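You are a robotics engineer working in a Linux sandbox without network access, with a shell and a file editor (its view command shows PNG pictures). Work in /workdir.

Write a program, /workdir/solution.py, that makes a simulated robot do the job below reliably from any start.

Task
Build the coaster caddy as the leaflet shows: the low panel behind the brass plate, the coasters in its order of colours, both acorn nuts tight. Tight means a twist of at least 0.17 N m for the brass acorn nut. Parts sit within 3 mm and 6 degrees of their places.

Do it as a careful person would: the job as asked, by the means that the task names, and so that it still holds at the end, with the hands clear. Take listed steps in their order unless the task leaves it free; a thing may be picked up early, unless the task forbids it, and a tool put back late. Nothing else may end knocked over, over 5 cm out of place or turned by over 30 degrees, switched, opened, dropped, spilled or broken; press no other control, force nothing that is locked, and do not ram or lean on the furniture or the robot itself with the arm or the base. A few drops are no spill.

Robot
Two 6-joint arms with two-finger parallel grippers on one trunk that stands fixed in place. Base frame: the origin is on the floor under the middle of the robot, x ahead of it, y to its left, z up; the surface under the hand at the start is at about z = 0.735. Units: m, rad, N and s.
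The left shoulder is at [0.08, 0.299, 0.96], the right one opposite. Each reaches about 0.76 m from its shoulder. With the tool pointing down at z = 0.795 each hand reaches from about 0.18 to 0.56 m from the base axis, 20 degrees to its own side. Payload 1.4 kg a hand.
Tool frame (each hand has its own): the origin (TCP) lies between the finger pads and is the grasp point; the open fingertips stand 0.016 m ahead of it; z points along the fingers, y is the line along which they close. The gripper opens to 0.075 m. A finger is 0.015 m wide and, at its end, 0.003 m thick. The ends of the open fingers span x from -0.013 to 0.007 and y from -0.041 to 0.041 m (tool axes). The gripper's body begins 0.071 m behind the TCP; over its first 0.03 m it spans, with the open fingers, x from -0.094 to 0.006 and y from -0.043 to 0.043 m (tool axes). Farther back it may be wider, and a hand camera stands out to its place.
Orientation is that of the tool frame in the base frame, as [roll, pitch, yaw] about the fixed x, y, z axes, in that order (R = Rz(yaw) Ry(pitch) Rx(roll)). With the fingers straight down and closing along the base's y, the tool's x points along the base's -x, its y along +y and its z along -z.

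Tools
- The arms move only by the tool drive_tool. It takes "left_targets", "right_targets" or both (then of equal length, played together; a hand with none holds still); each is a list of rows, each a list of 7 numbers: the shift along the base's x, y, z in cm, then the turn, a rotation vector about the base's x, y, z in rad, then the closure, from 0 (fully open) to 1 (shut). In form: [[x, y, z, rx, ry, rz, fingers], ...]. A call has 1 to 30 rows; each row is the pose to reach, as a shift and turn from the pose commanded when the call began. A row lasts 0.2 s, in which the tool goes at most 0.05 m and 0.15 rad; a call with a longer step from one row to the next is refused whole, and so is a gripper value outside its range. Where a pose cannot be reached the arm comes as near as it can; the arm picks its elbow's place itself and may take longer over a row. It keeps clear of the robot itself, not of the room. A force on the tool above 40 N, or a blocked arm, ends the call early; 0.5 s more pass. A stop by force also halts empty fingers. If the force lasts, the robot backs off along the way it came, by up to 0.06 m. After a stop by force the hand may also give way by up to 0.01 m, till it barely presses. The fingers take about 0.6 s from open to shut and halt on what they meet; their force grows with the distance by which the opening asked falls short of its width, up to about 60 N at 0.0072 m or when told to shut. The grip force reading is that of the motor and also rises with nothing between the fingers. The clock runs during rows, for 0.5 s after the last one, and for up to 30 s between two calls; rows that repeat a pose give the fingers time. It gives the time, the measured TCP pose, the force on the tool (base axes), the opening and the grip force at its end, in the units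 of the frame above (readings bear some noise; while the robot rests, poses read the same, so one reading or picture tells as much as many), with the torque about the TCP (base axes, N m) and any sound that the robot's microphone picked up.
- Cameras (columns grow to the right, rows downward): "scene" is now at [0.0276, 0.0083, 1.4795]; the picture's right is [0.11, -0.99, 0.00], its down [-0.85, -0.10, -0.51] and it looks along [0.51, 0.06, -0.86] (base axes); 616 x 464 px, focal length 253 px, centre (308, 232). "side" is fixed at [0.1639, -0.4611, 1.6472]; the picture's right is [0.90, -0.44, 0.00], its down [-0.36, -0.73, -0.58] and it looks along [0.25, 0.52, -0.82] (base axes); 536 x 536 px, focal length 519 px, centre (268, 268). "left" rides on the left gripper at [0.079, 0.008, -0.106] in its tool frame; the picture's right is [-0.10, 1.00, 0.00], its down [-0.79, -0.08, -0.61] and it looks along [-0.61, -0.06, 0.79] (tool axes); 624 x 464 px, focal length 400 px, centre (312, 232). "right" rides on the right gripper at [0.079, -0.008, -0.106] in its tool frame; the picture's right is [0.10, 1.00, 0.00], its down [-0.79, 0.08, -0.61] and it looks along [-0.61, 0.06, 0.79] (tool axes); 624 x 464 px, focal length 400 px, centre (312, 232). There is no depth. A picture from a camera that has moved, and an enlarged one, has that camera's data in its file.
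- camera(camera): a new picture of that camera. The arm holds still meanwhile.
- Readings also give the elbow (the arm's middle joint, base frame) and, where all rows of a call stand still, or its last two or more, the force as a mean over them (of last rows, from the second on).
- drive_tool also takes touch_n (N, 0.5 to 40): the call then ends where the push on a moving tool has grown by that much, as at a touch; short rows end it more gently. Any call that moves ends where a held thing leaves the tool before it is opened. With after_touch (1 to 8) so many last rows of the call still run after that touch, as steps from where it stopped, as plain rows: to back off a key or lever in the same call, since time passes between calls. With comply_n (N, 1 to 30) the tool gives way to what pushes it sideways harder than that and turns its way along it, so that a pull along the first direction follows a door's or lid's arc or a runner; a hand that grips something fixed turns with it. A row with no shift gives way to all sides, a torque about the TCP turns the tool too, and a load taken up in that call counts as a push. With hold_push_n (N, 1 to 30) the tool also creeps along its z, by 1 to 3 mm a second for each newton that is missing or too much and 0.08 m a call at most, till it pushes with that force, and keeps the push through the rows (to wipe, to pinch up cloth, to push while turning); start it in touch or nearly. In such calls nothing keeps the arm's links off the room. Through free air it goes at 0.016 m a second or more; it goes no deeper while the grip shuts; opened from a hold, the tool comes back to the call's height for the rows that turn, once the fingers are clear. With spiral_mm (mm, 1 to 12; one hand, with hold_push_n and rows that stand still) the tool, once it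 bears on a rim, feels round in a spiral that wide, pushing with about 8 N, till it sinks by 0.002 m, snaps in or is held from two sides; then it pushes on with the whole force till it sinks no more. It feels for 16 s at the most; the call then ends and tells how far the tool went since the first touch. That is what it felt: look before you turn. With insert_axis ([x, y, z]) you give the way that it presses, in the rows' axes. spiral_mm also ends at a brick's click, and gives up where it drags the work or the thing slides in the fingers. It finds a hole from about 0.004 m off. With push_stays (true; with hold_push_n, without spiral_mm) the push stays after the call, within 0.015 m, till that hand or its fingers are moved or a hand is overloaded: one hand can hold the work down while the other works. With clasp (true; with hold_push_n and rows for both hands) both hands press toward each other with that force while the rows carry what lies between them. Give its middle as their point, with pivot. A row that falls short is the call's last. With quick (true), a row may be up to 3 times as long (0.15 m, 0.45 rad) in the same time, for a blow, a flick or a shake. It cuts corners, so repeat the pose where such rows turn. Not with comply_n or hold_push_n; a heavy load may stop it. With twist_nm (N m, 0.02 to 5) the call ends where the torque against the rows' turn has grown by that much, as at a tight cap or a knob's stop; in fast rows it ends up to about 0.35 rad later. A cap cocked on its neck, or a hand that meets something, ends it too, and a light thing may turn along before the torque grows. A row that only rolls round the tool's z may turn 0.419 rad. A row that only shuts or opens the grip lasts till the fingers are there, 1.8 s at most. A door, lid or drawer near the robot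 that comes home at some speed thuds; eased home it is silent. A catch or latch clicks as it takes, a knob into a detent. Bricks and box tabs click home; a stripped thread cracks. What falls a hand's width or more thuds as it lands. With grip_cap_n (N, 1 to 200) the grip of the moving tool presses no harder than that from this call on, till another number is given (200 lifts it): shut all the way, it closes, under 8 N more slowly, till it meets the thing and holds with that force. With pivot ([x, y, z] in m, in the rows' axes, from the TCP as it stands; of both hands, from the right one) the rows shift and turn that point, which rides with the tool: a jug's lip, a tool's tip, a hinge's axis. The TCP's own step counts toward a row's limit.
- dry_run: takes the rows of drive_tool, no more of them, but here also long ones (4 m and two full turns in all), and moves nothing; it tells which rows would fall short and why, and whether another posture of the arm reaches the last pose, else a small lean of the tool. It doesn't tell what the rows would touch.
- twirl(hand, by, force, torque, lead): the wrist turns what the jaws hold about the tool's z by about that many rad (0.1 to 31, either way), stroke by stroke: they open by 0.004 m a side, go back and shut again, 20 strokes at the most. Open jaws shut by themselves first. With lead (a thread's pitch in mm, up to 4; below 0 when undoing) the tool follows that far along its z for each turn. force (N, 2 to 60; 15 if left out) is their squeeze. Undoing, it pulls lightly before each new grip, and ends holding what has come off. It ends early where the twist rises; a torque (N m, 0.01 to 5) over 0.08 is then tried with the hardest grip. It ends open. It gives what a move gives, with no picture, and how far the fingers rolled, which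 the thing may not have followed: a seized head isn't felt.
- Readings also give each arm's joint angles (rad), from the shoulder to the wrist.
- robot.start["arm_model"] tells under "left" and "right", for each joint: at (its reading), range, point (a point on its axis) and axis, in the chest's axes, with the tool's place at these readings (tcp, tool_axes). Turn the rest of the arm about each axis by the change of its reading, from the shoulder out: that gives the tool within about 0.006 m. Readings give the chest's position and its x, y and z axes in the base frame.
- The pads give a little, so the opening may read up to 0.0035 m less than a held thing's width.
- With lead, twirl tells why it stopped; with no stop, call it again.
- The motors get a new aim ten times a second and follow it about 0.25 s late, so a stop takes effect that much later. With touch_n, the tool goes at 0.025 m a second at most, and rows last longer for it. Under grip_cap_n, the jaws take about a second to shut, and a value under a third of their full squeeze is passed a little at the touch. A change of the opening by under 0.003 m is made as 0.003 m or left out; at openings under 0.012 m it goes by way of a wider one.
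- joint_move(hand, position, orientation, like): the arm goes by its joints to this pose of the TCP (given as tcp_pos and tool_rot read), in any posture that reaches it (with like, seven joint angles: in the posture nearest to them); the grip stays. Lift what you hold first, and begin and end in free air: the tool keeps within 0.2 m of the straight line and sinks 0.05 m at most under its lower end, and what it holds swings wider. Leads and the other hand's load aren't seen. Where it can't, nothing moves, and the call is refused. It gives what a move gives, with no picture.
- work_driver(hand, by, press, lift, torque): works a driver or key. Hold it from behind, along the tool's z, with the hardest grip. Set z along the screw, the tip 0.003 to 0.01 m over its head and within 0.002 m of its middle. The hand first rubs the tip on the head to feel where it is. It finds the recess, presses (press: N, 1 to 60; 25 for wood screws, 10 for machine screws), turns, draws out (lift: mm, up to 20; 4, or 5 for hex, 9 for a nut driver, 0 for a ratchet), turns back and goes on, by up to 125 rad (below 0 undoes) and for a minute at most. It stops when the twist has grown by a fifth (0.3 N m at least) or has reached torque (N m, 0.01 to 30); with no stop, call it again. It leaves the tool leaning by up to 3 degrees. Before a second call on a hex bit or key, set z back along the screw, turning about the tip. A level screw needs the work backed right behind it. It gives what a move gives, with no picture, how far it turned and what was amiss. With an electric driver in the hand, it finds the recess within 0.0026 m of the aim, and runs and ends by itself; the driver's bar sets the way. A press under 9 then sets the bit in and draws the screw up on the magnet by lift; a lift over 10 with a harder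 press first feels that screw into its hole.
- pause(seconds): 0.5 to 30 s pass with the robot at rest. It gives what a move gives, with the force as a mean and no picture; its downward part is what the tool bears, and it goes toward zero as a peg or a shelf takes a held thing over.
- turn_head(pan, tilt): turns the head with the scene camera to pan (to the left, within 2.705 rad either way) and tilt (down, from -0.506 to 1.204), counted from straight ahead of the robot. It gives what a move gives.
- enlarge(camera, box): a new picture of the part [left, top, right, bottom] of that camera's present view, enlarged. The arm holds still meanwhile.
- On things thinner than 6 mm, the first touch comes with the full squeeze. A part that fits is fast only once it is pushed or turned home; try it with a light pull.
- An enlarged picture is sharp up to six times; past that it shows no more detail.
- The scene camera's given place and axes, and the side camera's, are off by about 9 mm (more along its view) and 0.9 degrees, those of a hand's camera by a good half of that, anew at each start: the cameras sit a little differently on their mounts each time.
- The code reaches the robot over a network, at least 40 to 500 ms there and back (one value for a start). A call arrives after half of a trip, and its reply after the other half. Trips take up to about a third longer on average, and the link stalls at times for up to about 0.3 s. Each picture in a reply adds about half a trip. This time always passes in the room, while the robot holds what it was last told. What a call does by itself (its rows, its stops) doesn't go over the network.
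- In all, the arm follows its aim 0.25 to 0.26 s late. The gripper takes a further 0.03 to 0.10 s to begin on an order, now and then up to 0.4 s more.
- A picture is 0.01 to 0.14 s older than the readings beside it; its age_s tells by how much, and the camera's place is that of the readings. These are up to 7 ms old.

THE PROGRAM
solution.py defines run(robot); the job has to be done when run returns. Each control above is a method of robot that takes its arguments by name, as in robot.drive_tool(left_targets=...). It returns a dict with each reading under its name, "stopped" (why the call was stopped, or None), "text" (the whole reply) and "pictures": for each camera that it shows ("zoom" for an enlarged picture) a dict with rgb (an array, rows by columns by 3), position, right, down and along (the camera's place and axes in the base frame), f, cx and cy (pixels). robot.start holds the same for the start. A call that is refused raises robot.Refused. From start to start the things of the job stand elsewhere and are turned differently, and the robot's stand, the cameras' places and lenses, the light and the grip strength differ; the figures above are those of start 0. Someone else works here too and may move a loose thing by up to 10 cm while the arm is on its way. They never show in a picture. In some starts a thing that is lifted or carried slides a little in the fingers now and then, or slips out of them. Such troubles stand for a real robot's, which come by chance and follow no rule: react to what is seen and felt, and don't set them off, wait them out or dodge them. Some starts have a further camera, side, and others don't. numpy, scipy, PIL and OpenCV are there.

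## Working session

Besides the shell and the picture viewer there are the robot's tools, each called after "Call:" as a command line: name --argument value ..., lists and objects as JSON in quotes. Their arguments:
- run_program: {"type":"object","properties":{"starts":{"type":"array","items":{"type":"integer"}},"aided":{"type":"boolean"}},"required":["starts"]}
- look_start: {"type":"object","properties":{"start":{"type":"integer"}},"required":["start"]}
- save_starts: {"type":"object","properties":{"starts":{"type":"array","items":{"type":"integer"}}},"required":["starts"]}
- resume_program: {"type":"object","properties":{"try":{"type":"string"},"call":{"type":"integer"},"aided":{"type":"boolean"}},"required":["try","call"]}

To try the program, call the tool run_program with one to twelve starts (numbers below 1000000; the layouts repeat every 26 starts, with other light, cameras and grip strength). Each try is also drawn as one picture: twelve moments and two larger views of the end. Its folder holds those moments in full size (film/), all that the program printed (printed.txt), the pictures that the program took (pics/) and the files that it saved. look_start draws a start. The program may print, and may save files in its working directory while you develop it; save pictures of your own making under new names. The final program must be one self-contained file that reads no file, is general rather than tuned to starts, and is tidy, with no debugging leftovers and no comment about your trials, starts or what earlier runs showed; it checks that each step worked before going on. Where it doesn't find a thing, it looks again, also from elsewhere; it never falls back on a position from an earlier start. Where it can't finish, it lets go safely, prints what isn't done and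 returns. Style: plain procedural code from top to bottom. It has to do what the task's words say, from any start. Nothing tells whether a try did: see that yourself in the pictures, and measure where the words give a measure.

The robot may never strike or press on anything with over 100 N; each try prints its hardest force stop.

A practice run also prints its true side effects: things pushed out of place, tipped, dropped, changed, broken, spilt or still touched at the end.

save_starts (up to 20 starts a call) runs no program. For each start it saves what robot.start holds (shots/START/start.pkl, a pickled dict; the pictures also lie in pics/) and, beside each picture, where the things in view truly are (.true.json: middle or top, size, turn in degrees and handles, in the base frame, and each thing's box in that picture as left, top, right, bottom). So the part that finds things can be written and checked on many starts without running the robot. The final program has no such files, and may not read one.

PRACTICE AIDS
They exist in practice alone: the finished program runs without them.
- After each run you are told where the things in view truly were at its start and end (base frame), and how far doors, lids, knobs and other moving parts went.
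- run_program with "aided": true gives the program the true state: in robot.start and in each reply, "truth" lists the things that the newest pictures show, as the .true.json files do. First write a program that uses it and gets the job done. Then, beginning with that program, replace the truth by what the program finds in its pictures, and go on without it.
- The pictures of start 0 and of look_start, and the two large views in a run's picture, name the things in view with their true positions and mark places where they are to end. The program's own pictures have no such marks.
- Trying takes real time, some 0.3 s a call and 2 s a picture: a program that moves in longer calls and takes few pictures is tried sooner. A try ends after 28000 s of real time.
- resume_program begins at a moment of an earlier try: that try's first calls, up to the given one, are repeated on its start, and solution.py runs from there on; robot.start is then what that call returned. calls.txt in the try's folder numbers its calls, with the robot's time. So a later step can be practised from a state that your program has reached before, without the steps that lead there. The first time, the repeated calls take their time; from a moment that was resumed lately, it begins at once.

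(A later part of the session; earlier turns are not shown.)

```bash
cd /workdir; cat src/p2_vision.py
```

```text
# ---------------------------------------------------------------- vision

def new_view(picture, eye):
    """A picture, taken from the place of the frame eye."""
    rgb = np.asarray(picture["rgb"], np.float32)
    return Record(image=cv2.GaussianBlur(rgb, (0, 0), 0.6), f=picture["f"], eye=eye,
                  centre=np.array([picture["cx"], picture["cy"]]) - 0.5, size=np.array(rgb.shape[1::-1]))


def to_pixels(view, points):
    """Pixels of points that are given in the camera's own frame."""
    return points[..., :2] / np.maximum(points[..., 2:], 1.0) * view.f + view.centre


def project(view, points):
    return to_pixels(view, apply(inverse(place_of(view.eye)), points))


def cast(view, pixels, things):
    """What each pixel should show: point, distance, material, colour and the thing's index."""
    camera = place_of(view.eye)
    rays = unit(np.c_[(pixels - view.centre) / view.f, np.ones(len(pixels))]) @ camera[:3, :3].T
    distance, material = np.full(len(rays), 5000.0), np.full(len(rays), UNKNOWN)
    light, owner = np.ones(len(rays)), np.full(len(rays), -1)
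    for index, thing in enumerate(things):
        T = place_of(thing)
        origin, ways = apply(inverse(T), camera[:3, 3]), rays @ T[:3, :3]
        for s in thing.shape.solids:
            middle = (s.low + s.high) / 2 - origin
            near = np.flatnonzero(middle @ middle - (ways @ middle) ** 2 < np.sum((s.high - s.low) ** 2) / 4)
            slope = s.planes[:, :3] @ ways[near].T + 1e-12
            meet = -(s.planes[:, :3] @ origin + s.planes[:, 3])[:, None] / slope
            entries = np.where(slope < 0, meet, -np.inf)
            entry, leave = entries.max(0), np.where(slope > 0, meet, np.inf).min(0)
            hit = (entry > 0) & (entry < leave) & (entry < distance[near])
            face, near = entries[:, hit].argmax(0), near[hit]
            distance[near], material[near], owner[near] = entry[hit], s.materials[face], index
            light[near] = 0.5 + 0.5 * np.clip(s.planes[face, :3] @ T[2, :3], 0, 1)
    return Record(point=camera[:3, 3] + rays * distance[:, None], distance=distance, material=material,
                  light=light, colour=COLOURS[material] * light[:, None], owner=owner)


def facing_edges(thing, origin):
    """The edge pieces of a thing that face a camera, shifted as far as their rounding makes them seem."""
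    model, T = thing.shape, place_of(thing)
    sight = unit(apply(inverse(T), origin) - model.middle)
    a, b = (model.n1 * sight).sum(1), (model.n2 * sight).sum(1)
    cosine, mark = (model.n1 * model.n2).sum(1), model.paint[:, 0] >= 0
    rim, ridge = (a > 0) != (b > 0), unit(model.n1 + model.n2)
    outward = unit(np.cross(model.half, sight))
    outward *= np.sign((outward * np.where(mark[:, None], np.cross(model.half, model.n1), ridge))
                       .sum(1, keepdims=True))
    core = model.middle - model.rounding * (model.n1 + model.n2) / (1.001 + cosine[:, None])
    points = core + model.rounding * np.where(rim[:, None], outward, ridge)
    keep = np.where(mark, a > 0.2, rim | (cosine < 0.8) & (a > 0))
    R = T[:3, :3].T
    return apply(T, points[keep]), model.half[keep] @ R, outward[keep] @ R, model.paint[keep]


def subset(record, chosen):
    return Record(**{key: value[chosen] for key, value in vars(record).items()})


def expected_edges(view, things, used):
    """The edge pieces of the used things that the view should show with some contrast."""
    camera = place_of(view.eye)
    found = [facing_edges(thing, camera[:3, 3]) for thing in used]
    e = Record(**{key: np.concatenate(parts)
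                  for key, parts in zip(("point", "half", "outward", "paint"), zip(*found))})
    numbers = {id(thing): index for index, thing in enumerate(things)}
    e.owner = np.repeat([numbers[id(thing)] for thing in used], [len(f[0]) for f in found])
    e.pixel = project(view, e.point)
    e.along = project(view, e.point + e.half) - e.pixel
    e.length = np.linalg.norm(e.along, axis=1)
    e = subset(e, (e.pixel > 6).all(1) & (e.pixel < view.size - 7).all(1) & (e.length > 0.7)
               & ((e.point - camera[:3, 3]) @ camera[:3, 2] > 30))
    e.across = unit(e.along[:, ::-1] * [1, -1])
    e.across *= np.sign(((project(view, e.point + e.outward) - e.pixel) * e.across).sum(1, keepdims=True))
    e.distance, e.line = np.linalg.norm(e.point - camera[:3, 3], axis=1), e.paint[:, 0] == LINE
    aside = np.where(e.line, 4.0, 2.0)[:, None] * e.across
    both = cast(view, np.r_[e.pixel - aside, e.pixel + aside], things)
    inner, outer = subset(both, slice(len(aside))), subset(both, slice(len(aside), None))
    mark, slack = e.paint[:, :1] >= 0, 4 + 8 * e.distance / view.f
    first = np.where(mark, COLOURS[e.paint[:, 0]] * inner.light[:, None], inner.colour)
    second = np.where(mark, COLOURS[e.paint[:, 1]] * outer.light[:, None], outer.colour)
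    e.step, e.tones = unit(second - first), tones(second) - tones(first)
    e.contrast = np.linalg.norm(second - first, axis=1) / (np.linalg.norm(first + second, axis=1) / 2 + 30)
    seen = (inner.owner == e.owner) & (np.abs(inner.distance - e.distance) < 3 * slack)
    seen &= (np.minimum(inner.distance, outer.distance) > e.distance - slack - 4) & (outer.material != ROBOT)
    seen &= ~mark[:, 0] | (outer.owner == e.owner)
    seen &= np.where(e.line, (inner.material == MAT) & (outer.material == MAT), e.contrast > 0.2)
    return subset(e, seen)


def find_edges(view, e, reach):
    """Offset in pixels from each expected piece to the edge in the picture, and how clear that is."""
    span = int(np.ceil(reach.max()))
    across, along = np.arange(-span - 3, span + 4), np.linspace(-0.85, 0.85, 5)
    grid = (e.pixel[:, None, None] + across[:, None, None] * e.across[:, None, None]
            + along[:, None] * e.along[:, None, None]).astype(np.float32)
    strip = cv2.remap(view.image, grid.reshape(len(grid), -1, 2), None, cv2.INTER_LINEAR,
                      borderMode=cv2.BORDER_REPLICATE).reshape(len(grid), -1, len(along), 3).mean(2)
    step = ((strip[:, 3:-1] - strip[:, 1:-3]) * e.step[:, None]).sum(2)
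    level = np.linalg.norm(strip[:, 3:-1] + strip[:, 1:-3], axis=2) / 2 + 30
    grey = strip.mean(2)
    dip, slant = (grey[:, 4:] + grey[:, :-4]) / 2 - grey[:, 2:-2], np.abs(grey[:, 4:] - grey[:, :-4])
    thin = (dip - slant / 2) / (grey[:, 2:-2] + 20) / 0.025 * (dip < grey[:, 2:-2] / 4)
    signal = np.where(e.line[:, None], dip, step)
    clear = np.where(e.line[:, None], thin, step / level / (0.45 * e.contrast[:, None].clip(0.3, 0.9)))
    before, here, after, offsets = signal[:, :-2], signal[:, 1:-1], signal[:, 2:], across[3:-3]
    peak = (here >= before) & (here > after) & (np.abs(offsets) <= reach[:, None] + 0.5)
    clear = peak * clear[:, 1:-1].clip(0, 1) * (0.6 + 0.4 * here / np.maximum(here.max(1, keepdims=True), 1e-6))
    best = np.arange(len(grid)), (clear * np.exp(-0.5 * (offsets / (0.6 * reach[:, None])) ** 2)).argmax(1)
    fine = 0.5 * (before - after)[best] / np.minimum((before - 2 * here + after)[best], -1e-6)
    return offsets[best[1]] + fine.clip(-0.5, 0.5), np.where(clear[best] > 0.3, clear[best], 0)


def edge_slopes(view, e, things, frames):
    """How many pixels each edge piece moves for small motions of the frames."""
    camera = place_of(view.eye)
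    local = apply(inverse(camera), e.point)
    slope = (np.c_[e.across, -(e.across * local[:, :2]).sum(1) / local[:, 2]]
             * view.f / local[:, 2:]) @ camera[:3, :3].T
    blocks = []
    for frame in frames:
        T = place_of(frame)
        sign = np.array([rides_with(t, frame) for t in things], float)[e.owner] - rides_with(view.eye, frame)
        blocks += [sign[:, None] * part @ T[:3, :3] for part in (slope, np.cross(e.point - T[:3, 3], slope))]
    return np.hstack(blocks)


def fit(views, things, used, free, rounds=6, first_reach=14):
    """Moves the free frames, given as (frame, covariance), until the models match the pictures.

    Returns each frame's new covariance and, for each used thing, how many of its edge pieces
    should show and the share of them that was found.
    """
    frames, starts = [f for f, _ in free], [f.pose for f, _ in free]
    prior = np.zeros((6 * len(free),) * 2)
    for k, (_, covariance) in enumerate(free):
        prior[6 * k:6 * k + 6, 6 * k:6 * k + 6] = covariance
    stiffness, covariance, limits = np.linalg.inv(prior), prior, np.geomspace(first_reach, 2, rounds - 1)
    for limit in [*limits, 2]:
        rows = [np.zeros((0, 5 + len(prior)))]
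        for view in views:
            e = expected_edges(view, things, used)
            if len(e.point):
                J = edge_slopes(view, e, things, frames)
                reach = np.clip(3 * np.sqrt(((J @ prior) * J).sum(1)), 2, limit)
                offset, clear = find_edges(view, e, reach)
                noise = np.maximum(np.hypot(0.35, 0.15 * view.f / e.distance), reach / 4)
                rows.append(np.c_[offset, clear * ~(e.line & (reach > 5)), noise, e.owner, e.line, J])
        rows = np.concatenate(rows)
        (offset, clear, noise, owner, line), J = rows[:, :5].T, rows[:, 5:]
        moved = np.concatenate([between(start, frame.pose) for start, frame in zip(starts, frames)])
        step = np.zeros(len(prior))
        for _ in range(6):
            weight = clear / (noise ** 2 + (offset - J @ step) ** 2)
            covariance = np.linalg.inv(J.T @ (J * weight[:, None]) + stiffness)
            step = covariance @ (J.T @ (weight * offset) - stiffness @ moved)
        for k, frame in enumerate(frames):
            frame.pose = frame.pose @ motion(step[6 * k:6 * k + 6])
    good = (clear > 0) & (np.abs(offset - J @ step) < 2 * noise)
    own = {t.name: (owner == k) & (line == 0) for k, t in enumerate(things)}
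    return Record(covariance={f.name: covariance[6 * k:6 * k + 6, 6 * k:6 * k + 6] for k, f in enumerate(frames)},
                  count={name: int(m.sum()) for name, m in own.items()},
                  share={name: good[m].sum() / max(m.sum(), 1) for name, m in own.items()},
                  overall=good[line == 0].sum() / max((line == 0).sum(), 20))


def tones(colours):
    """Brightness and two hues; a change of light or colour cast only adds a constant to them."""
    r, g, b = np.moveaxis(np.log(colours + 12.0), -1, 0)
    return np.stack([g, 2 * (r - g), 2 * (b - g)], -1).astype(np.float32)


def pixel_grid(low, high, count):
    gap = np.sqrt(np.prod(high - low) / count)
    return np.mgrid[low[0] + gap / 2:high[0]:gap, low[1] + gap / 2:high[1]:gap].reshape(2, -1).T


def tone_image(view, blur, hiding):
    """The picture's tones, and as a fourth layer where none of the hiding things is in the way."""
    columns, lines = view.size // 8
    pixels = (np.mgrid[:lines, :columns].reshape(2, -1).T[:, ::-1] + 0.5) * 8 - 0.5
    free = (cast(view, pixels, hiding).owner < 0).reshape(lines, columns).astype(np.float32)
    free = cv2.resize(cv2.erode(free, np.ones((3, 3))), tuple(view.size))
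    return np.dstack([cv2.GaussianBlur(tones(view.image), (0, 0), blur), free])


def likeness(view, layers, points, expected):
    """For each set of points in the camera's frame, how well the picture follows the expected tones."""
    seen = cv2.remap(layers, to_pixels(view, points).astype(np.float32), None, cv2.INTER_LINEAR)
    weight = seen[..., 3:] > 0.99
    total = weight.sum(1, keepdims=True) + 1e-3
    a, b = [(x - (x * weight).sum(1, keepdims=True) / total) * weight for x in (seen[..., :3], expected)]
    match = (a * b).sum((1, 2)) / np.sqrt((a * a).sum((1, 2)) * (b * b).sum((1, 2)) + 1e-3)
    return match * np.minimum(1, total[:, 0, 0] / (0.2 * len(expected)))


def rough_fit(view, things, hiding, frame, covariance, seed=0):
    """Random search for the pose of a frame that carries the camera, by the colours of the picture."""
    random, start = np.random.default_rng(seed), frame.pose
    mean, scatter, stiffness = np.zeros(6), 1.5 * covariance, np.linalg.inv(covariance)
    to_eye = inverse(place_of(view.eye)) @ place_of(frame)
    for blur, count in ((9, 1500), (8, 500), (6, 400), (5, 300), (4, 300), (3, 300), (2, 200), (2, 200)):
        hits = cast(view, pixel_grid(-0.08 * view.size, 1.08 * view.size, 2000), things)
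        hits = subset(hits, hits.owner >= 0)
        points, expected = hits.point.astype(np.float32), tones(hits.colour)
        steps = random.multivariate_normal(mean, scatter, count)
        outer = place_of(frame) @ inverse(frame.pose) @ start
        cameras = (to_eye @ np.linalg.inv(outer @ motion(steps))).astype(np.float32)
        scores = likeness(view, tone_image(view, blur, hiding), apply(cameras, points), expected)
        best = steps[np.argsort(0.002 * ((steps @ stiffness) * steps).sum(1) - scores)[:25]]
        scatter = 0.15 * scatter + (best - mean).T @ (best - mean) / len(best) * 0.5 + np.cov(best.T) * 0.5
        mean = best[:12].mean(0)
        frame.pose = start @ motion(mean)
    return scores.max()


def sweep(view, things, used, frame, steps, blur):
    """How well the edges of the used things would match the picture after each step of the frame."""
    e, T = expected_edges(view, things, used), place_of(frame)
    if len(e.point) < 8:
        return np.zeros(len(steps))
    e = subset(e, slice(None, None, 1 + len(e.point) // 150))
    moves = T @ motion(steps) @ inverse(T)
    moves = np.linalg.inv(moves) if rides_with(view.eye, frame) else moves
    pixels = to_pixels(view, apply(inverse(place_of(view.eye)) @ moves, e.point))
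    image = cv2.GaussianBlur(tones(view.image), (0, 0), blur)
    inner, outer = [cv2.remap(image, (pixels + s * 2 * blur * e.across).astype(np.float32), None,
                              cv2.INTER_LINEAR, borderMode=cv2.BORDER_REPLICATE) for s in (-1, 1)]
    change = outer - inner
    along = (change * unit(e.tones)).sum(2)
    return (along / np.maximum(np.linalg.norm(change, axis=2), 0.6 * np.linalg.norm(e.tones, axis=1))).mean(1)


def grid_steps(*ranges):
    """Every combination of the given shifts along x, y and z."""
    shifts = np.array(list(itertools.product(*ranges)), float)
    return np.c_[shifts, np.zeros_like(shifts)]
```

```bash
cd /workdir; cat src/p3_arms.py
```

```text
# ---------------------------------------------------------------- the arms and their errors

JOINT_LOW = np.array([-2.583, -1.536, 0.035, -1.536, 0.035, -2.059])
JOINT_HIGH = np.array([3.019, 2.059, 3.054, 1.536, 3.107, 2.059])
JOINT_POINTS = np.array([[0, 0, -40.9], [20, 0, 0], [20, 0, 264], [-40, 0, 509], [-40, 0, 583], [-40, 0, 583]])
LINK_MASSES = np.array([1.2, 1.0, 0.4, 0.3, 0.7])
UPPER_ARM, FOREARM, FOREARM_BEND, WRIST = 264.0, np.hypot(60, 245), np.arctan2(-60, 245), 74.0
TOOL_LENGTH, TOOL_ASIDE, FULL_GAP = 166.3, 44.0, 75.0

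# What makes a hand lie elsewhere than it is read, as parts of one vector that the pictures refine:
# the joints' zero, sag and backlash, the arm's stand, the tool's seat, and a rest that soon passes.
OFFSET, SAG, LASH, STAND, TOOL, REST = [slice(6 * k, 6 * k + 6) for k in range(6)]
USUAL_ERRORS = np.radians([0] * 6 + [0, 0.04, 0.16, 0.6, 0.6, 0.6] + [0.11] * 6 + [0] * 18)
REST_SPREAD = np.radians([0.05, 0.04, 0.04, 0.06, 0.08, 0.08])
ERROR_SPREAD = np.r_[np.radians([2.5] * 6 + [0, 0.05, 0.1, 0.4, 0.4, 0.4] + [0.04] * 6), [15, 15, 8],
                     np.radians([0.7, 0.7, 1.2]), [1] * 3, np.radians([0.4] * 3), REST_SPREAD]
ERROR_DRIFT = np.r_[np.radians([0.01] * 6), [0] * 12, [0.03] * 3, [0] * 15]


class Unfinished(Exception):
    """A step of the job did not work."""


def chain(side, joints):
    """Points and axes of the joints, and the tool's pose, in the frame of the shoulder."""
    axes = np.array([[0, 0, -side], [0, 1, 0], [0, 1, 0], [0, 1, 0], [-side, 0, 0], [0, 1, 0]], float)
    turns, points, T = Rotation.from_rotvec(axes * joints[:, None]).as_matrix(), JOINT_POINTS.copy(), np.eye(4)
    for k, point in enumerate(JOINT_POINTS):
        points[k], axes[k] = apply(T, point), T[:3, :3] @ axes[k]
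        T = T @ pose(point - turns[k] @ point, turns[k])
    home = pose((TOOL_ASIDE - 40, -side * TOOL_LENGTH, 583), [[1, 0, 0], [0, 0, -side], [0, side, 0]])
    return points, axes, T @ home


def solve_joints(side, T):
    """The joints that put the tool at T in the frame of the shoulder, or None."""
    wrist = T[:3, 3] - TOOL_LENGTH * T[:3, 2] - TOOL_ASIDE * T[:3, 0]
    heading = np.arctan2(wrist[1], wrist[0])
    ahead = np.cos(heading) * T[0, 2] + np.sin(heading) * T[1, 2]
    aside = np.cos(heading) * T[1, 2] - np.sin(heading) * T[0, 2]
    lean = np.arctan2(ahead, T[2, 2]) % (2 * np.pi)
    out, up = np.hypot(*wrist[:2]) - 20 - WRIST * np.sin(lean), wrist[2] - WRIST * np.cos(lean)
    cosine = (out ** 2 + up ** 2 - UPPER_ARM ** 2 - FOREARM ** 2) / (2 * UPPER_ARM * FOREARM)
    if abs(cosine) > 1:
        return None
    bend = np.arccos(cosine)
    shoulder = np.arctan2(out, up) - np.arctan2(FOREARM * np.sin(bend), UPPER_ARM + FOREARM * cosine)
    elbow = bend - FOREARM_BEND
    joints = np.array([-side * heading, shoulder, elbow, lean - shoulder - elbow,
                       np.arccos(np.clip(-side * aside, -1, 1)), 0])
    roll = chain(side, joints)[2][:3, :3].T @ T[:3, :3]
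    joints[5] = -side * np.arctan2(roll[1, 0], roll[0, 0])
    return joints


def gravity_torques(side, joints):
    points, axes, T = chain(side, joints)
    centres = np.r_[(points[1:4] + points[2:5]) / 2, [points[4], apply(T, np.array([-30, 0, -100]))]]
    carried = LINK_MASSES * (np.arange(5) >= np.arange(6)[:, None] - 1)
    levers = (carried[..., None] * (centres - points[:, None])).sum(1) / 1000
    return 9.8 * (axes[:, 1] * levers[:, 0] - axes[:, 0] * levers[:, 1])


def lag_after(arm, change, torques):
    """On which side of its backlash each link stands after the motors have turned by change."""
    dragged = np.clip(arm.lag - change / np.maximum(arm.errors[LASH], 5e-4), -1, 1)
    return np.where(np.abs(torques) > 0.08, np.sign(torques), dragged)


def joint_errors(arm, joints, lag=None):
    return (arm.errors[OFFSET] + arm.errors[REST] + arm.errors[SAG] * gravity_torques(arm.side, joints)
            + arm.errors[LASH] * (arm.lag if lag is None else lag))


def true_chain(arm, joints):
    """Where the joints and the hand really are at these joint readings."""
    points, axes, T = chain(arm.side, joints + joint_errors(arm, joints))
    stand = arm.stand @ motion(arm.errors[STAND])
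    return apply(stand, points), axes @ stand[:3, :3].T, stand @ T @ motion(arm.errors[TOOL])


def joints_for(arm, T):
    """The joint readings at which the hand is really at T, or None if that is out of reach."""
    stand = arm.stand @ motion(arm.errors[STAND])
    real = solve_joints(arm.side, inverse(stand) @ T @ inverse(motion(arm.errors[TOOL])))
    if real is None:
        return None
    joints = real - joint_errors(arm, real - arm.errors[OFFSET])
    lag = lag_after(arm, 6 * (joints - arm.joints), gravity_torques(arm.side, joints))
    joints = real - joint_errors(arm, joints, lag)
    return joints if joint_room(joints) > 0.01 else None


def joint_room(joints):
    """How far the arm is from the nearest joint stop or from being stretched out."""
    return min((joints - JOINT_LOW).min(), (JOINT_HIGH - joints).min(), (joints[2] + FOREARM_BEND - 0.25) / 3)


def error_slopes(arm):
    """How the hand moves, in its own axes, for a change in each of the errors."""
    points, axes, T = true_chain(arm, arm.joints)
    stand = arm.stand @ motion(arm.errors[STAND])
    joints = np.r_[np.cross(axes, T[:3, 3] - points).T, axes.T]
    shifted = np.r_[stand[:3, :3], np.zeros((3, 3))]
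    turned = np.r_[np.cross(stand[:3, :3].T, T[:3, 3] - stand[:3, 3]).T, stand[:3, :3]]
    own = np.kron(np.eye(2), T[:3, :3].T)
    joints, sag = own @ joints, gravity_torques(arm.side, arm.joints)
    return np.c_[joints, joints * sag, joints * arm.lag, own @ shifted, own @ turned, np.eye(6), joints]


def hand_covariance(arm):
    H = error_slopes(arm)
    return H @ arm.doubt @ H.T + spread(0.1, 0.02)


def learn_errors(arm, covariance):
    """Kalman update of the arm's errors from its hand's fitted pose and that pose's covariance."""
    before = arm.errors
    for _ in range(3):
        H, expected = error_slopes(arm), hand_covariance(arm)
        gain = arm.doubt @ H.T @ np.linalg.inv(expected)
        arm.errors = before + gain @ (between(true_chain(arm, arm.joints)[2], arm.hand.pose)
                                      + H @ (arm.errors - before))
    arm.doubt = arm.doubt - gain @ (expected - covariance) @ gain.T + np.diag(ERROR_DRIFT ** 2)


def camera_pose(picture):
    axes = np.array([picture["right"], picture["down"], picture["along"]]).T
    return pose(1000 * np.array(picture["position"]), Rotation.from_matrix(axes).as_matrix())


def read_tool(reply, name):
    return pose(1000 * np.array(reply[name + "_tcp_pos"]),
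                Rotation.from_euler("xyz", reply[name + "_tool_rot"]).as_matrix())


def new_arm(start, name, side):
    shoulder = pose(1000 * np.array(start["chest position"]) + (60, 300 * side, 0))
    hand = new_thing(name + " hand", gripper_shape())
    mount = inverse(read_tool(start, name)) @ camera_pose(start["pictures"][name])
    return Record(name=name, side=side, shoulder=shoulder, stand=shoulder, hand=hand, errors=USUAL_ERRORS,
                  doubt=np.diag(ERROR_SPREAD ** 2), eye=new_thing(name + " eye", None, mount, hand),
                  fingers=[new_thing(f"{name} finger {s}", finger_shape(s), parent=hand) for s in (-1, 1)],
                  grip=new_thing(name + " grip", None, parent=hand), load=None, opening=FULL_GAP,
                  joints=np.zeros(6), lag=np.zeros(6), command=read_tool(start, name))


def follow(arm, joints):
    """Brings the arm's model to these joint readings."""
    kept = np.ones(len(arm.errors))
    kept[REST] = np.exp(-np.abs(joints - arm.joints) / 0.02)
    arm.errors, arm.doubt = arm.errors * kept, arm.doubt * np.outer(kept, kept)
    arm.doubt[REST, REST] += np.diag((1 - kept[REST] ** 2) * REST_SPREAD ** 2)
    arm.lag = lag_after(arm, joints - arm.joints, gravity_torques(arm.side, joints))
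    arm.joints, arm.hand.pose = joints, true_chain(arm, joints)[2]


def take_readings(cell, reply):
    for arm in cell.arms:
        arm.read = read_tool(reply, arm.name)
        arm.gap, arm.force = 1000 * reply[arm.name + "_finger_gap"], np.array(reply[arm.name + "_wrist_force"])
        joints = solve_joints(arm.side, inverse(arm.shoulder) @ arm.read)
        follow(arm, np.delete(reply[arm.name + "_joint angles"], 2) if joints is None else joints)
        for s, finger in zip((-1, 1), arm.fingers):
            finger.pose = pose((0, s * arm.gap / 2, 0))


def rows_for(arm, targets):
    """Rows of drive_tool for tool poses as the robot reads them."""
    turns = Rotation.from_matrix([T[:3, :3] @ arm.command[:3, :3].T for T in targets]).as_rotvec()
    closure = float(np.clip(1 - arm.opening / FULL_GAP, 0, 1))
    return [[*map(float, (T[:3, 3] - arm.command[:3, 3]) / 10), *map(float, turn), closure]
            for T, turn in zip(targets, turns)]


def as_read(arm, joints):
    return arm.shoulder @ chain(arm.side, joints)[2]


def drive(cell, arm, targets, **options):
    """Sends the tool through poses as the robot reads them. Tells whether it got to the last one."""
    for first in range(0, len(targets), 30):
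        some = targets[first:first + 30]
        reply = cell.robot.drive_tool(**{arm.name + "_targets": rows_for(arm, some)}, **options)
        short = reply["stopped"] or "out of reach" in reply["text"]
        for T in some[:-1]:
            passed = solve_joints(arm.side, inverse(arm.shoulder) @ T)
            if not short and passed is not None and np.linalg.norm(T[:3, 3] - some[-1][:3, 3]) > 5:
                follow(arm, passed)
        take_readings(cell, reply)
        arm.command = arm.read if short else some[-1]
        if short:
            return False
    return True
```

```bash
cd /workdir; cat src/p4_moves.py
```

```text
# ---------------------------------------------------------------- clearance and routes

BODY_SPHERES = np.array(
    [(x, y, -87, 19) for x in (-80, -56, -32, -8) for y in (-30, 0, 30)]
    + [(-44, 0, z, 36) for z in (-125, -155, -185)]
    + [(79, 0, -114, 22), (52, 0, -122, 20), (22, 0, -125, 20)], float)
TRAVEL_ROOM, ARM_ROOM = 12.0, 45.0


def surroundings():
    """Space to keep out of: the leaflet behind the mat, the neighbours beside it, the table."""
    return new_thing("surroundings", shape([], plain=[
        box((185, 500), (-900, 900), (-50, 330), UNKNOWN), box((-200, 185), (400, 900), (-50, 80), UNKNOWN),
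        box((-260, 185), (-900, 900), (-80, -9), UNKNOWN)]))


def robot_shape():
    """The plate on which the arms stand, their feet and the post of the head."""
    feet = [box((0, 120), (y - 60, y + 60), (840, 895), ROBOT) for y in (-300, 300)]
    return shape([], plain=[box((-100, 165), (-450, 450), (700, 840), ROBOT),
                            box((-60, 50), (-50, 50), (840, 1500), ROBOT), *feet])


def hand_spheres(gap, load=None):
    """Spheres (x, y, z, radius) in the tool frame that cover the hand and what it holds."""
    levels = np.linspace(15, -71, 12)
    near, far, outer = [np.interp(-levels, -FINGER_SECTIONS[:, 0], FINGER_SECTIONS[:, k]) for k in (1, 2, 3)]
    finger = np.array([(x, gap / 2 + y, z, 1) for z, a, b, thick in zip(levels, near, far, outer)
                       for x in np.linspace(a, b, 2 + int((a - b) / 10))
                       for y in (1, np.interp(x, (b - 1, max(b, -13)), (2, thick - 1)))])
    parts = [BODY_SPHERES, finger, finger * (1, -1, 1, 1)]
    if load is not None:
        points = apply(load.parent.pose @ load.pose, load.shape.middle[load.shape.paint[:, 0] < 0])
        parts.append(np.c_[points, np.zeros(len(points))])
    return np.concatenate(parts)


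def arm_spheres(arm, joints, of_hand):
    """Spheres that cover the links and the hand, in the board's frame."""
    points, _, T = true_chain(arm, joints)
    links = np.concatenate([np.linspace(points[k], points[k + 1], n) for k, n in ((1, 5), (2, 6), (3, 2))])
    return np.r_[np.c_[links, np.full(len(links), 42)], np.c_[apply(T, of_hand[:, :3]), of_hand[:, 3]]]


def room_to_things(spheres, things, enough=30.0):
    """The least distance from the spheres to the things, up to enough."""
    room = enough
    for thing in things:
        local, radius = apply(inverse(place_of(thing)), spheres[:, :3]), spheres[:, 3]
        near = np.maximum(thing.shape.low - local, local - thing.shape.high).max(1) - radius < room
        local, radius = local[near], radius[near]
        for s in thing.shape.solids if len(local) else ():
            outside = np.linalg.norm(np.maximum(np.maximum(s.low - local, local - s.high), 0), axis=1)
            near = outside - radius < room
            if near.any():
                distance = np.maximum(depth_in([s], local[near]), np.where(outside > 0, outside, -1e3)[near])
                room = min(room, (distance - radius[near]).min())
    return room


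def coarse_spheres(spheres):
    return np.r_[spheres[spheres[:, 3] > 5], spheres[spheres[:, 3] <= 5][::12]]


def room_between(spheres, others):
    a, b = coarse_spheres(spheres), coarse_spheres(others)
    return (np.linalg.norm(a[:, None, :3] - b[:, :3], axis=2) - a[:, 3:] - b[:, 3]).min()


def other_arm(cell, arm):
    return cell.arms[arm is cell.arms[0]]


def present_spheres(arm):
    return arm_spheres(arm, arm.joints, hand_spheres(arm.gap, arm.load))


def obstacles(cell, *but):
    return [t for t in [*cell.things.values(), cell.surroundings, cell.body]
            if not any(t is x for x in (*but, *[arm.load for arm in cell.arms]))]


def joint_line(a, b, step):
    return np.linspace(a, b, 2 + int(np.abs(b - a).max() / step))[1:]


def find_route(cell, arm, goal):
    """Joint poses that lead to the goal clear of everything, or None."""
    of_hand, things = hand_spheres(max(arm.gap, arm.opening), arm.load), obstacles(cell)
    other = present_spheres(other_arm(cell, arm))

    def rooms(path):
        spheres = np.concatenate([arm_spheres(arm, joints, of_hand) for joints in path])
        return np.array([room_to_things(spheres, things, 50), room_between(spheres, other)])

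    unsure = 2 * np.sqrt(np.trace(hand_covariance(arm)[:3, :3]))
    wanted = np.array([min(TRAVEL_ROOM + unsure, 50), ARM_ROOM])
    at_goal = rooms([goal])
    if at_goal[1] < ARM_ROOM:
        return None
    wanted = np.minimum(wanted, np.minimum(rooms([arm.joints]), at_goal) - 2)
    random, drawn_in = np.random.default_rng(0), np.array([0, -0.3, 0, 0, 0, 0])
    detours = [[np.clip(arm.joints + (goal - arm.joints) * share + size * (drawn_in + random.normal(0, 0.3, 6)),
                        JOINT_LOW + 0.05, JOINT_HIGH - 0.05) for share in shares]
               for size in np.linspace(0.2, 2, 60) for shares in ([0.5], [0.1, 0.9])]
    routes = [[arm.joints, *via, goal] for via in [[], *detours] if all(joint_room(j) > 0 for j in via)]
    routes.sort(key=lambda r: np.linalg.norm(np.diff(r, axis=0) * (2, 2, 2, 1, 1, 0.5), axis=1).sum())
    for route in routes:
        if all((rooms(joint_line(a, b, step)) >= wanted).all()
               for step in (0.3, 0.025) for a, b in zip(route, route[1:])):
            return route
    return None


def eased(count):
    """Shares of a way for so many rows, starting and ending gently."""
    return (1 - np.cos(np.pi * np.arange(1, count + 1) / count)) / 2


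def route_poses(arm, route):
    targets = []
    for a, b in zip(route, route[1:]):
        poses = [as_read(arm, joints) for joints in np.linspace(a, b, 9)]
        steps = np.array([between(A, B) for A, B in zip(poses, poses[1:])])
        count = 8 * max(np.linalg.norm(steps[:, :3], axis=1).max() / 25, np.linalg.norm(steps[:, 3:], axis=1).max() / 0.08)
        targets += [as_read(arm, a + (b - a) * share) for share in eased(2 + int(count))]
    return targets


def travel(cell, arm, T):
    """Takes the hand to T through free air, moving the other arm aside if need be."""
    goal = joints_for(arm, T)
    route = None if goal is None else find_route(cell, arm, goal)
    if route is None and goal is not None and other_arm(cell, arm).load is None:
        park(cell, other_arm(cell, arm))
        route = find_route(cell, arm, goal)
    return route is not None and drive(cell, arm, route_poses(arm, route) + [as_read(arm, goal)])


def park(cell, arm):
    goal = solve_joints(arm.side, tool_pose((170, 130 * arm.side, 50), 0, 10))
    if np.abs(goal - arm.joints).max() < 0.05:
        return True
    route = find_route(cell, arm, goal)
    return route is not None and drive(cell, arm, route_poses(arm, route))


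def straight(cell, arm, T, speed=8.0, rest=1, **options):
    """Moves the hand in a straight line to T, by about speed mm a row."""
    start = arm.hand.pose
    step = between(start, T)
    count = 1 + int(max(np.linalg.norm(step[:3]) / speed, np.linalg.norm(step[3:]) / 0.07))
    path = [joints_for(arm, start @ motion(step * share)) for share in eased(count)]
    if path[-1] is None:
        return False
    targets = [as_read(arm, joints) for joints in path if joints is not None]
    return drive(cell, arm, targets + targets[-1:] * rest, **options)


# ---------------------------------------------------------------- looking

def hand_things(arm):
    return [arm.hand, *arm.fingers]


def everything(cell):
    return [*cell.things.values(), *hand_things(cell.arms[0]), *hand_things(cell.arms[1])]


def hand_view(cell, arm):
    return new_view(cell.robot.camera(camera=arm.name)["pictures"][arm.name], arm.eye)


def looking_at(arm, point, yaw, pitch, distance, row=140):
    """The hand's pose that shows a point just beyond the fingertips in its camera."""
    T = tool_pose((0, 0, 0), yaw, pitch)
    sight = apply(T @ arm.eye.pose, distance * unit(np.array([0, (row - 232) / 400, 1])))
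    return pose(np.array(point) - sight, T[:3, :3])


def scene_view(cell, points):
    """An enlarged picture from the head of the part of the room in which the points lie."""
    pixels = project(cell.overview, np.array(points, float))
    low, high = np.maximum(pixels.min(0) - 6, 0), np.minimum(pixels.max(0) + 6, cell.overview.size)
    reply = cell.robot.enlarge(camera="scene", box=[int(x) for x in (*low, *high)])
    return new_view(reply["pictures"]["zoom"], cell.overview.eye)


def corners_of(low, high):
    return np.array(list(itertools.product(*zip(low, high))), float)


def find_board(cell):
    """Finds the board with the head's camera, which places the robot in the board's frame."""
    things, board = list(cell.things.values()), cell.things["board"]
    for attempt, (pan, tilt) in enumerate([(0, 1.0), (0.25, 0.95), (-0.25, 0.95), (0, 0.85)]):
        cell.robot.turn_head(pan=pan, tilt=tilt)
        picture = cell.robot.camera(camera="scene")["pictures"]["scene"]
        eye = new_thing("head", None, camera_pose(picture), cell.body)
        cell.overview, cell.body.pose = new_view(picture, eye), upright(-470, 0, -744)
        rough_fit(cell.overview, things, [], cell.body, spread((50, 100, 10), (0.5, 0.5, 3)), attempt)
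        camera, stand = place_of(eye), cell.body.pose
        cell.body.pose = upright(stand[0, 3], stand[1, 3], -744, np.degrees(np.arctan2(stand[1, 0], stand[0, 0])))
        put(eye, camera, cell.body)
        view = scene_view(cell, corners_of((-200, -400, 0), (200, 400, 100)))
        if fit([view], things, things, [(eye, spread(15, 1.5))], rounds=9).share[board.name] > 0.5:
            stand = place_of(eye) @ inverse(camera_pose(picture))
            camera, yaw = place_of(eye), np.degrees(np.arctan2(stand[1, 0], stand[0, 0]))
            middle = apply(inverse(stand), np.zeros(3))
            cell.body.pose = inverse(upright(middle[0], middle[1], 744, -yaw))
            put(eye, camera, cell.body)
            for arm in cell.arms:
                arm.stand = cell.body.pose @ arm.shoulder
                arm.hand.pose = true_chain(arm, arm.joints)[2]
            return
    raise Unfinished("the board with the kit was not found")


def find_mount(arm, view):
    """Finds where the camera sits on the hand from the fingers in its picture."""
    steps = grid_steps(np.arange(-18, 19, 2), np.arange(-14, 15), np.arange(-20, 21, 2))
    nominal, own = arm.eye.pose, hand_things(arm)
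    arm.eye.pose = nominal @ motion(steps[sweep(view, own, arm.fingers, arm.eye, steps, 2).argmax()])
    if fit([view], own, arm.fingers, [(arm.eye, spread(4, 0.3))]).overall > 0.6:
        return True
    arm.eye.pose = nominal
    return False


def locate_hand(cell, arm, view):
    """Finds the hand on the board while its place is still unsure, and learns from it."""
    things, covariance = list(cell.things.values()), hand_covariance(arm)
    for seed in range(3):
        arm.hand.pose = true_chain(arm, arm.joints)[2]
        if seed or np.trace(covariance[:3, :3]) > 9:
            rough_fit(view, things, hand_things(arm), arm.hand, covariance + spread(2, 0.3), seed)
        found = fit([view], everything(cell), things, [(arm.hand, spread(8, 2))], rounds=8)
        if found.overall > 0.55:
            measured = np.linalg.inv(found.covariance[arm.hand.name] + spread(0.1, 0.02))
            doubt = np.linalg.inv(measured + np.linalg.inv(covariance))
            expected = true_chain(arm, arm.joints)[2]
            arm.hand.pose = expected @ motion(doubt @ measured @ between(expected, arm.hand.pose))
            learn_errors(arm, doubt)
            return True
    arm.hand.pose = true_chain(arm, arm.joints)[2]
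    return False


def calibrate(cell, arm):
    """Looks at the board from several postures to learn how the arm differs from its readings."""
    mounted, located = False, 0
    for y, yaw, pitch, distance in [(140, 0, 20, 400), (150, -45, 25, 350), (60, -90, 20, 330), (200, 35, 15, 330),
                                    (200, 0, 0, 300), (40, -20, 45, 300), (100, -60, 5, 320), (150, 0, 35, 300)]:
        if located < 6 and travel(cell, arm, looking_at(arm, (0, y * arm.side, 20), yaw * arm.side, pitch, distance)):
            view = hand_view(cell, arm)
            mounted = mounted or find_mount(arm, view)
            located += mounted and locate_hand(cell, arm, view)
    if located < 3:
        raise Unfinished(f"the {arm.name} hand's camera did not find the board")


def new_cell(robot):
    """All that is known of the robot and the things around it."""
    cell = Record(robot=robot, things=kit(), surroundings=surroundings(), overview=None,
                  body=new_thing("robot", robot_shape(), upright(-470, 0, -744)),
                  arms=[new_arm(robot.start, "left", 1), new_arm(robot.start, "right", -1)])
    for arm in cell.arms:
        arm.stand = cell.body.pose @ arm.shoulder
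    take_readings(cell, robot.start)
    return cell
```

```bash
cd /workdir; cat src/p5_handling.py; cat dev/hooks.py; cat dev/build.py; cat dev/e2.py
```

```text
# ---------------------------------------------------------------- measuring with both hands

ON_MAT = spread((2, 2, 0.2), (0.7, 0.7, 2))
IN_HAND = spread((2, 0.4, 2), (0.6, 2, 0.6))
BASE_DRIFT = spread((0.7, 0.7, 0.01), (0.01, 0.01, 0.4))


def raised(T, height):
    return pose((0, 0, height)) @ T


def free_frames(cell, arms):
    """What may have moved since the last look, with how much."""
    free = [(cell.things["base"], BASE_DRIFT)]
    free += [(arm.hand, hand_covariance(arm)) for arm in cell.arms if arm.load or any(arm is a for a in arms)]
    return free + [(arm.grip, IN_HAND) for arm in cell.arms if arm.load]


def refine(cell, views, arms, loose=()):
    """Fits the hands, their loads, the base and the loose frames to the views, and learns from it."""
    free = free_frames(cell, arms) + list(loose)
    found = fit(views, everything(cell), list(cell.things.values()), free, first_reach=10)
    for arm in cell.arms:
        if arm.hand.name in found.covariance:
            learn_errors(arm, found.covariance[arm.hand.name])
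    return found


def look(cell, arms, loose=()):
    return refine(cell, [hand_view(cell, arm) for arm in arms], arms, loose)


def information(cell, arm, frames):
    """How much a picture from this hand would tell about the frames."""
    view = Record(f=400.0, eye=arm.eye, centre=np.array([311.5, 231.5]), size=np.array([624, 464]))
    things = everything(cell)
    e = expected_edges(view, things, [t for t in cell.things.values() if t.name != "board"])
    J = edge_slopes(view, e, things, frames) * np.minimum(e.contrast, 0.6)[:, None]
    return J.T @ J / (1 + len(J) / 400)


def choose_viewpoint(cell, arm, poses, point):
    """Where the other hand best sees how this arm's load stands to the base, clear of its poses."""
    watcher, was = other_arm(cell, arm), [(a.hand, a.hand.pose) for a in cell.arms]
    busy = np.concatenate([arm_spheres(arm, joints_for(arm, T), hand_spheres(30, arm.load)) for T in poses])
    arm.hand.pose = poses[0]
    frames = [arm.grip, arm.hand, watcher.hand]
    known = information(cell, arm, frames) + np.linalg.inv(block_diag(IN_HAND, *[spread(0.7, 0.15)] * 2))
    lever = apply(inverse(poses[0]), np.array(point, float))
    slopes = np.r_[np.c_[np.eye(3), np.cross(np.eye(3), lever).T], np.c_[np.zeros((3, 3)), 50 * np.eye(3)]]
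    slopes, options = np.c_[slopes, slopes, np.zeros((6, 6))], []
    for yaw, pitch in itertools.product(range(-120, 31, 15), (10, 25, 40)):
        for distance in (220, 270, 330):
            T = looking_at(watcher, point, yaw * watcher.side, pitch, distance)
            joints = joints_for(watcher, T)
            if joints is None or joint_room(joints) < 0.05:
                continue
            spheres = arm_spheres(watcher, joints, hand_spheres(FULL_GAP))
            if room_between(spheres, busy) > ARM_ROOM + 10 and room_to_things(spheres, obstacles(cell)) > 20:
                watcher.hand.pose = T
                doubt = slopes @ np.linalg.inv(known + information(cell, watcher, frames)) @ slopes.T
                options.append((np.sqrt(np.trace(doubt)) + 0.01 * np.abs(joints - watcher.joints).max(), T))
                break
    for hand, T in was:
        hand.pose = T
    return [T for _, T in sorted(options, key=lambda option: option[0])]


# ---------------------------------------------------------------- taking parts

def slab_grips(across, spots, pitches):
    """Ways to hold a part by its faces: (hand in the part's frame, cost) for spots (along, up, cost)."""
    return [(tool_pose((along * (across == "y"), along * (across == "x"), up), yaw + 90 * (across == "x"), pitch),
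             cost + (pitch / 50) ** 2 * 0.3)
            for along, up, cost in spots for yaw in (0, 180) for pitch in pitches]


def handling(name):
    """How a kind of part is held: its width, its grips, and how high it is lifted out of its holder."""
    if name.endswith("end"):
        spots = [(s * x, z, cost) for x, z, cost in ((0, 105, 0), (12, 96, 0.3), (24, 80, 1)) for s in {1, -1 if x else 1}]
        return Record(width=16, lift=135, grips=slab_grips("y", spots, range(0, 56, 5)))
    if name.endswith("panel"):
        top = 64 if name.startswith("tall") else 36
        spots = [(y, top - 11, (y / 40) ** 2) for y in range(-45, 46, 15)]
        return Record(width=6, lift=100, grips=slab_grips("x", spots, range(-45, 56, 5)))
    if name.endswith("coaster"):
        spots = [(x, 79, (x / 35) ** 2) for x in range(-30, 31, 10)]
        return Record(width=6, lift=100, grips=slab_grips("y", spots, range(0, 56, 5)))
    spots = [(y, 12, (y / 35) ** 2) for y in range(-45, 46, 15)]
    return Record(width=26, lift=130, grips=slab_grips("x", spots, range(-45, 56, 5)))


def plan_moves(cell, thing, start, goals, rise):
    """Ways to take a thing from start to one of the goals, entered from rise above; the best first."""
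    way, things, plans = handling(thing.name), obstacles(cell, thing), []
    of_hand = hand_spheres(way.width + 10)
    for arm, (grip, cost) in itertools.product(cell.arms, way.grips):
        taking = [joints_for(arm, raised(start @ grip, height)) for height in (0, way.lift)]
        for goal in goals if all(j is not None for j in taking) else ():
            giving = [joints_for(arm, raised(goal @ grip, height)) for height in (0, rise)]
            if all(j is not None for j in giving):
                reach = min(joint_room(j) for j in taking + giving)
                plans.append(Record(arm=arm, grip=grip, goal=goal, joints=(taking[0], giving[0]),
                                    cost=cost + 0.08 / reach + 0.1 * np.abs(taking[1] - giving[1]).max()))
    itself = new_thing("", thing.shape, start)
    clear = []
    for plan in sorted(plans, key=lambda p: p.cost):
        if clear and plan.cost > min(p.cost for p in clear):
            break
        room = min(room_to_things(arm_spheres(plan.arm, joints, of_hand), things, 8) for joints in plan.joints)
        if room > 2 and room_to_things(arm_spheres(plan.arm, plan.joints[0], BODY_SPHERES), [itself]) > 3:
            plan.cost, plan.room = plan.cost + 8 / room - 1, room
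            clear.append(plan)
    return sorted(clear, key=lambda p: p.cost)


def set_opening(cell, arm, opening, **options):
    arm.opening = opening
    drive(cell, arm, [arm.command] * 2, **options)
# ---- development hooks
import pickle as _pk, os as _os, time as _time, sys as _sys
np.set_printoptions(precision=2, suppress=True, linewidth=200)
class _Proxy:
    def __init__(s, robot):
        s.r=robot; s.start=robot.start; s.Refused=robot.Refused; s.n=0; s.f=open('trace.txt','w'); s.t=0; s.log=[]
    def __getattr__(s, name):
        fn=getattr(s.r,name)
        def call(**kw):
            s.n+=1
            try: r=fn(**kw)
            except Exception as e:
                note(s.n,name,'REFUSED',e); raise
            s.t=r.get('time',s.t)
            txt=[x for x in r['text'].split('\n') if not x.startswith(('left_','right_','chest','head','time')) and 'joints allow' not in x]
            opt={k:v for k,v in kw.items() if not k.endswith('targets')}
            rows={k[0]:len(v) for k,v in kw.items() if k.endswith('targets')}
            h='left' if 'left_targets' in kw else 'right'
            ex='' if 'time' not in r else f"F{r[h+'_wrist_force']} M{r[h+'_ft_torque']} gap {r[h+'_finger_gap']} {r[h+'_finger_force']}"
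            if name not in('camera','enlarge'): s.f.write(f"  #{s.n} t{s.t} {name} {rows} {opt} {ex} {r['stopped'] or ''} {txt or ''}\n")
            s.log.append((s.n,name,kw,{k:v for k,v in r.items() if k not in('pictures','text')}))
            return r
        return call
_P=None
def note(*a):
    _P.f.write(f'[{_P.n}] '+' '.join(str(x) for x in a)+'\n'); _P.f.flush()
def say(*a):
    print(*a); note(*a)
def deg(d): return np.asarray(d)*np.repeat([1,180/np.pi],3)
def save_state(cell,tag):
    r=cell.robot; cell.robot=None
    _pk.dump(cell,open(f'state_{_P.n:04d}_{tag}.pkl','wb')); cell.robot=r
def load_state(robot,fn):
    cell=_pk.load(open(fn,'rb')); cell.robot=robot; return cell
def _overlay(view,things,used=None,z=1):
    used=used or [t for t in things if len(t.shape.middle)]
    e=expected_edges(view,things,used)
    im=cv2.resize((255*(view.image/255.)**.7).astype(np.uint8),None,fx=z,fy=z,interpolation=cv2.INTER_CUBIC)
    if not len(e.point): return im
    off,w=find_edges(view,e,np.full(len(e.point),3.))
    f=lambda p:tuple(int(x) for x in ((p+.5)*z-.5)*16)
    for i in np.flatnonzero(~e.line):
        col=(255,0,0) if w[i]==0 else ((0,255,0) if abs(off[i])<.8 else (255,255,0))
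        cv2.line(im,f(e.pixel[i]-e.along[i]*.5),f(e.pixel[i]+e.along[i]*.5),col,1,cv2.LINE_AA,4)
    return im
def _begin(robot):
    global _P
    _P=_Proxy(robot); return _P
def _end():
    _pk.dump(_P.log,open('log.pkl','wb')); _P.f.flush()
import sys,glob
parts=sorted(glob.glob('/workdir/src/p[0-9]*.py'))
text=''.join(open(p).read() for p in parts)
open('/workdir/dev/sol.py','w').write(text)
if len(sys.argv)>1:
    if sys.argv[1]=='final': open('/workdir/solution.py','w').write(text)
    else: open('/workdir/solution.py','w').write(text+'\n\n'+open('/workdir/dev/hooks.py').read()+'\n'+open(sys.argv[1]).read())
print(len(text.split('\n')),'lines')
_lh=locate_hand
def locate_hand(cell,arm,view):
    p=true_chain(arm,arm.joints)[2];c=np.sqrt(np.diag(hand_covariance(arm)))
    ok=_lh(cell,arm,view)
    note(arm.name,ok,'innov',deg(between(p,arm.hand.pose)),'sig',deg(c));return ok
def shot(cell,arms,tag,loose=(),spheres=None):
    views=[hand_view(cell,a) for a in arms];before=[a.hand.pose for a in cell.arms]
    f=refine(cell,views,arms,loose)
    note(tag,'share',{k:(f.count[k],round(float(v),2)) for k,v in f.share.items() if f.count[k]>10 and k in('base','board','right end')},'innov',*[deg(between(b,a.hand.pose)) for a,b in zip(cell.arms,before)],'grip',deg(between(np.eye(4),cell.arms[1].grip.pose)),'base',deg(between(np.eye(4),cell.things['base'].pose)))
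    for a,v in zip(arms,views):
        im=_overlay(v,everything(cell),z=2)
        if spheres is not None:
            c=place_of(v.eye)[:3,3]
            for s,u in zip(spheres,project(v,spheres[:,:3])): cv2.circle(im,tuple(int(x) for x in (u+.5)*2),max(1,int(2*s[3]*v.f/np.linalg.norm(s[:3]-c))),(0,255,255),1)
        cv2.imwrite(f'o_{_P.n:04d}_{tag}_{a.name}.jpg',im[...,::-1])
    return f
def run(robot):
    robot=_begin(robot);cell=new_cell(robot);t0=_time.time()
    for arm in cell.arms: park(cell,arm)
    find_board(cell)
    for arm in cell.arms:
        calibrate(cell,arm);note(np.degrees(arm.errors[LASH]));park(cell,arm)
    save_state(cell,'cal');L,R=cell.arms;K=cell.things
    R.opening=20
    for yaw,pitch,wy,wp in[(0,40,-90,25),(60,30,-45,25)]:
        travel(cell,R,tool_pose((-90,-20,90),yaw,pitch))
        travel(cell,L,looking_at(L,apply(R.hand.pose,np.array([0,0,-60.])),wy,wp,330))
        shot(cell,[L,R],'hand',spheres=present_spheres(R))
    park(cell,L)
    th=K['right end'];goal=upright(0,-ROD_Y,FLOOR);plan=plan_moves(cell,th,th.pose,[goal],170)[0]
    R.opening=30;note('travel',travel(cell,R,raised(th.pose@plan.grip,55)))
    shot(cell,[R],'hover',[(th,ON_MAT)]);note(deg(between(upright(30,-240),th.pose)))
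    straight(cell,R,th.pose@plan.grip);note('err',deg(between(th.pose@plan.grip,R.hand.pose)))
    set_opening(cell,R,0);note('gap',R.gap)
    th.parent=R.grip;th.pose=inverse(plan.grip);R.load=th
    straight(cell,R,raised(R.hand.pose,135))
    top=raised(goal@plan.grip,ROD_TOP-FLOOR+4)
    note('travel',travel(cell,R,raised(top,20)))
    t=_time.time();vp=choose_viewpoint(cell,R,[top,goal@plan.grip],(0,-ROD_Y,ROD_TOP));note('vp',len(vp),_time.time()-t,vp[0])
    note('travel',travel(cell,L,vp[0]));shot(cell,[R,L],'high')
    def to(T,**k):
        return straight(cell,R,T@inverse(R.grip.pose@th.pose),**k)
    G=raised(goal,ROD_TOP-FLOOR)
    for k in range(3):
        to(raised(G,3));note('pred',deg(between(G,place_of(th))));shot(cell,[R,L],'al');note('seen',deg(between(G,place_of(th))))
    save_state(cell,'hover')
    to(raised(G@upright(0,3),2));c=R.command.copy()
    for d in(1,2,3,4,5,6,8):
        drive(cell,R,[raised(c,-d)]*2);note('press',d,R.read[:3,3]-c[:3,3],R.force)
    shot(cell,[R,L],'press');note('seen',deg(between(G,place_of(th))))
    take_readings(cell,robot.pause(seconds=3));note('pause',R.read[:3,3]-c[:3,3],R.force)
    for d in(-1,-2,-3,-4,-5):
        drive(cell,R,[pose((0,d,-8))@c]*2);note('side',d,R.read[:3,3]-c[:3,3],R.force)
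        shot(cell,[L],'side');note('seen',deg(between(G,place_of(th))))
    save_state(cell,'end');_end()
```

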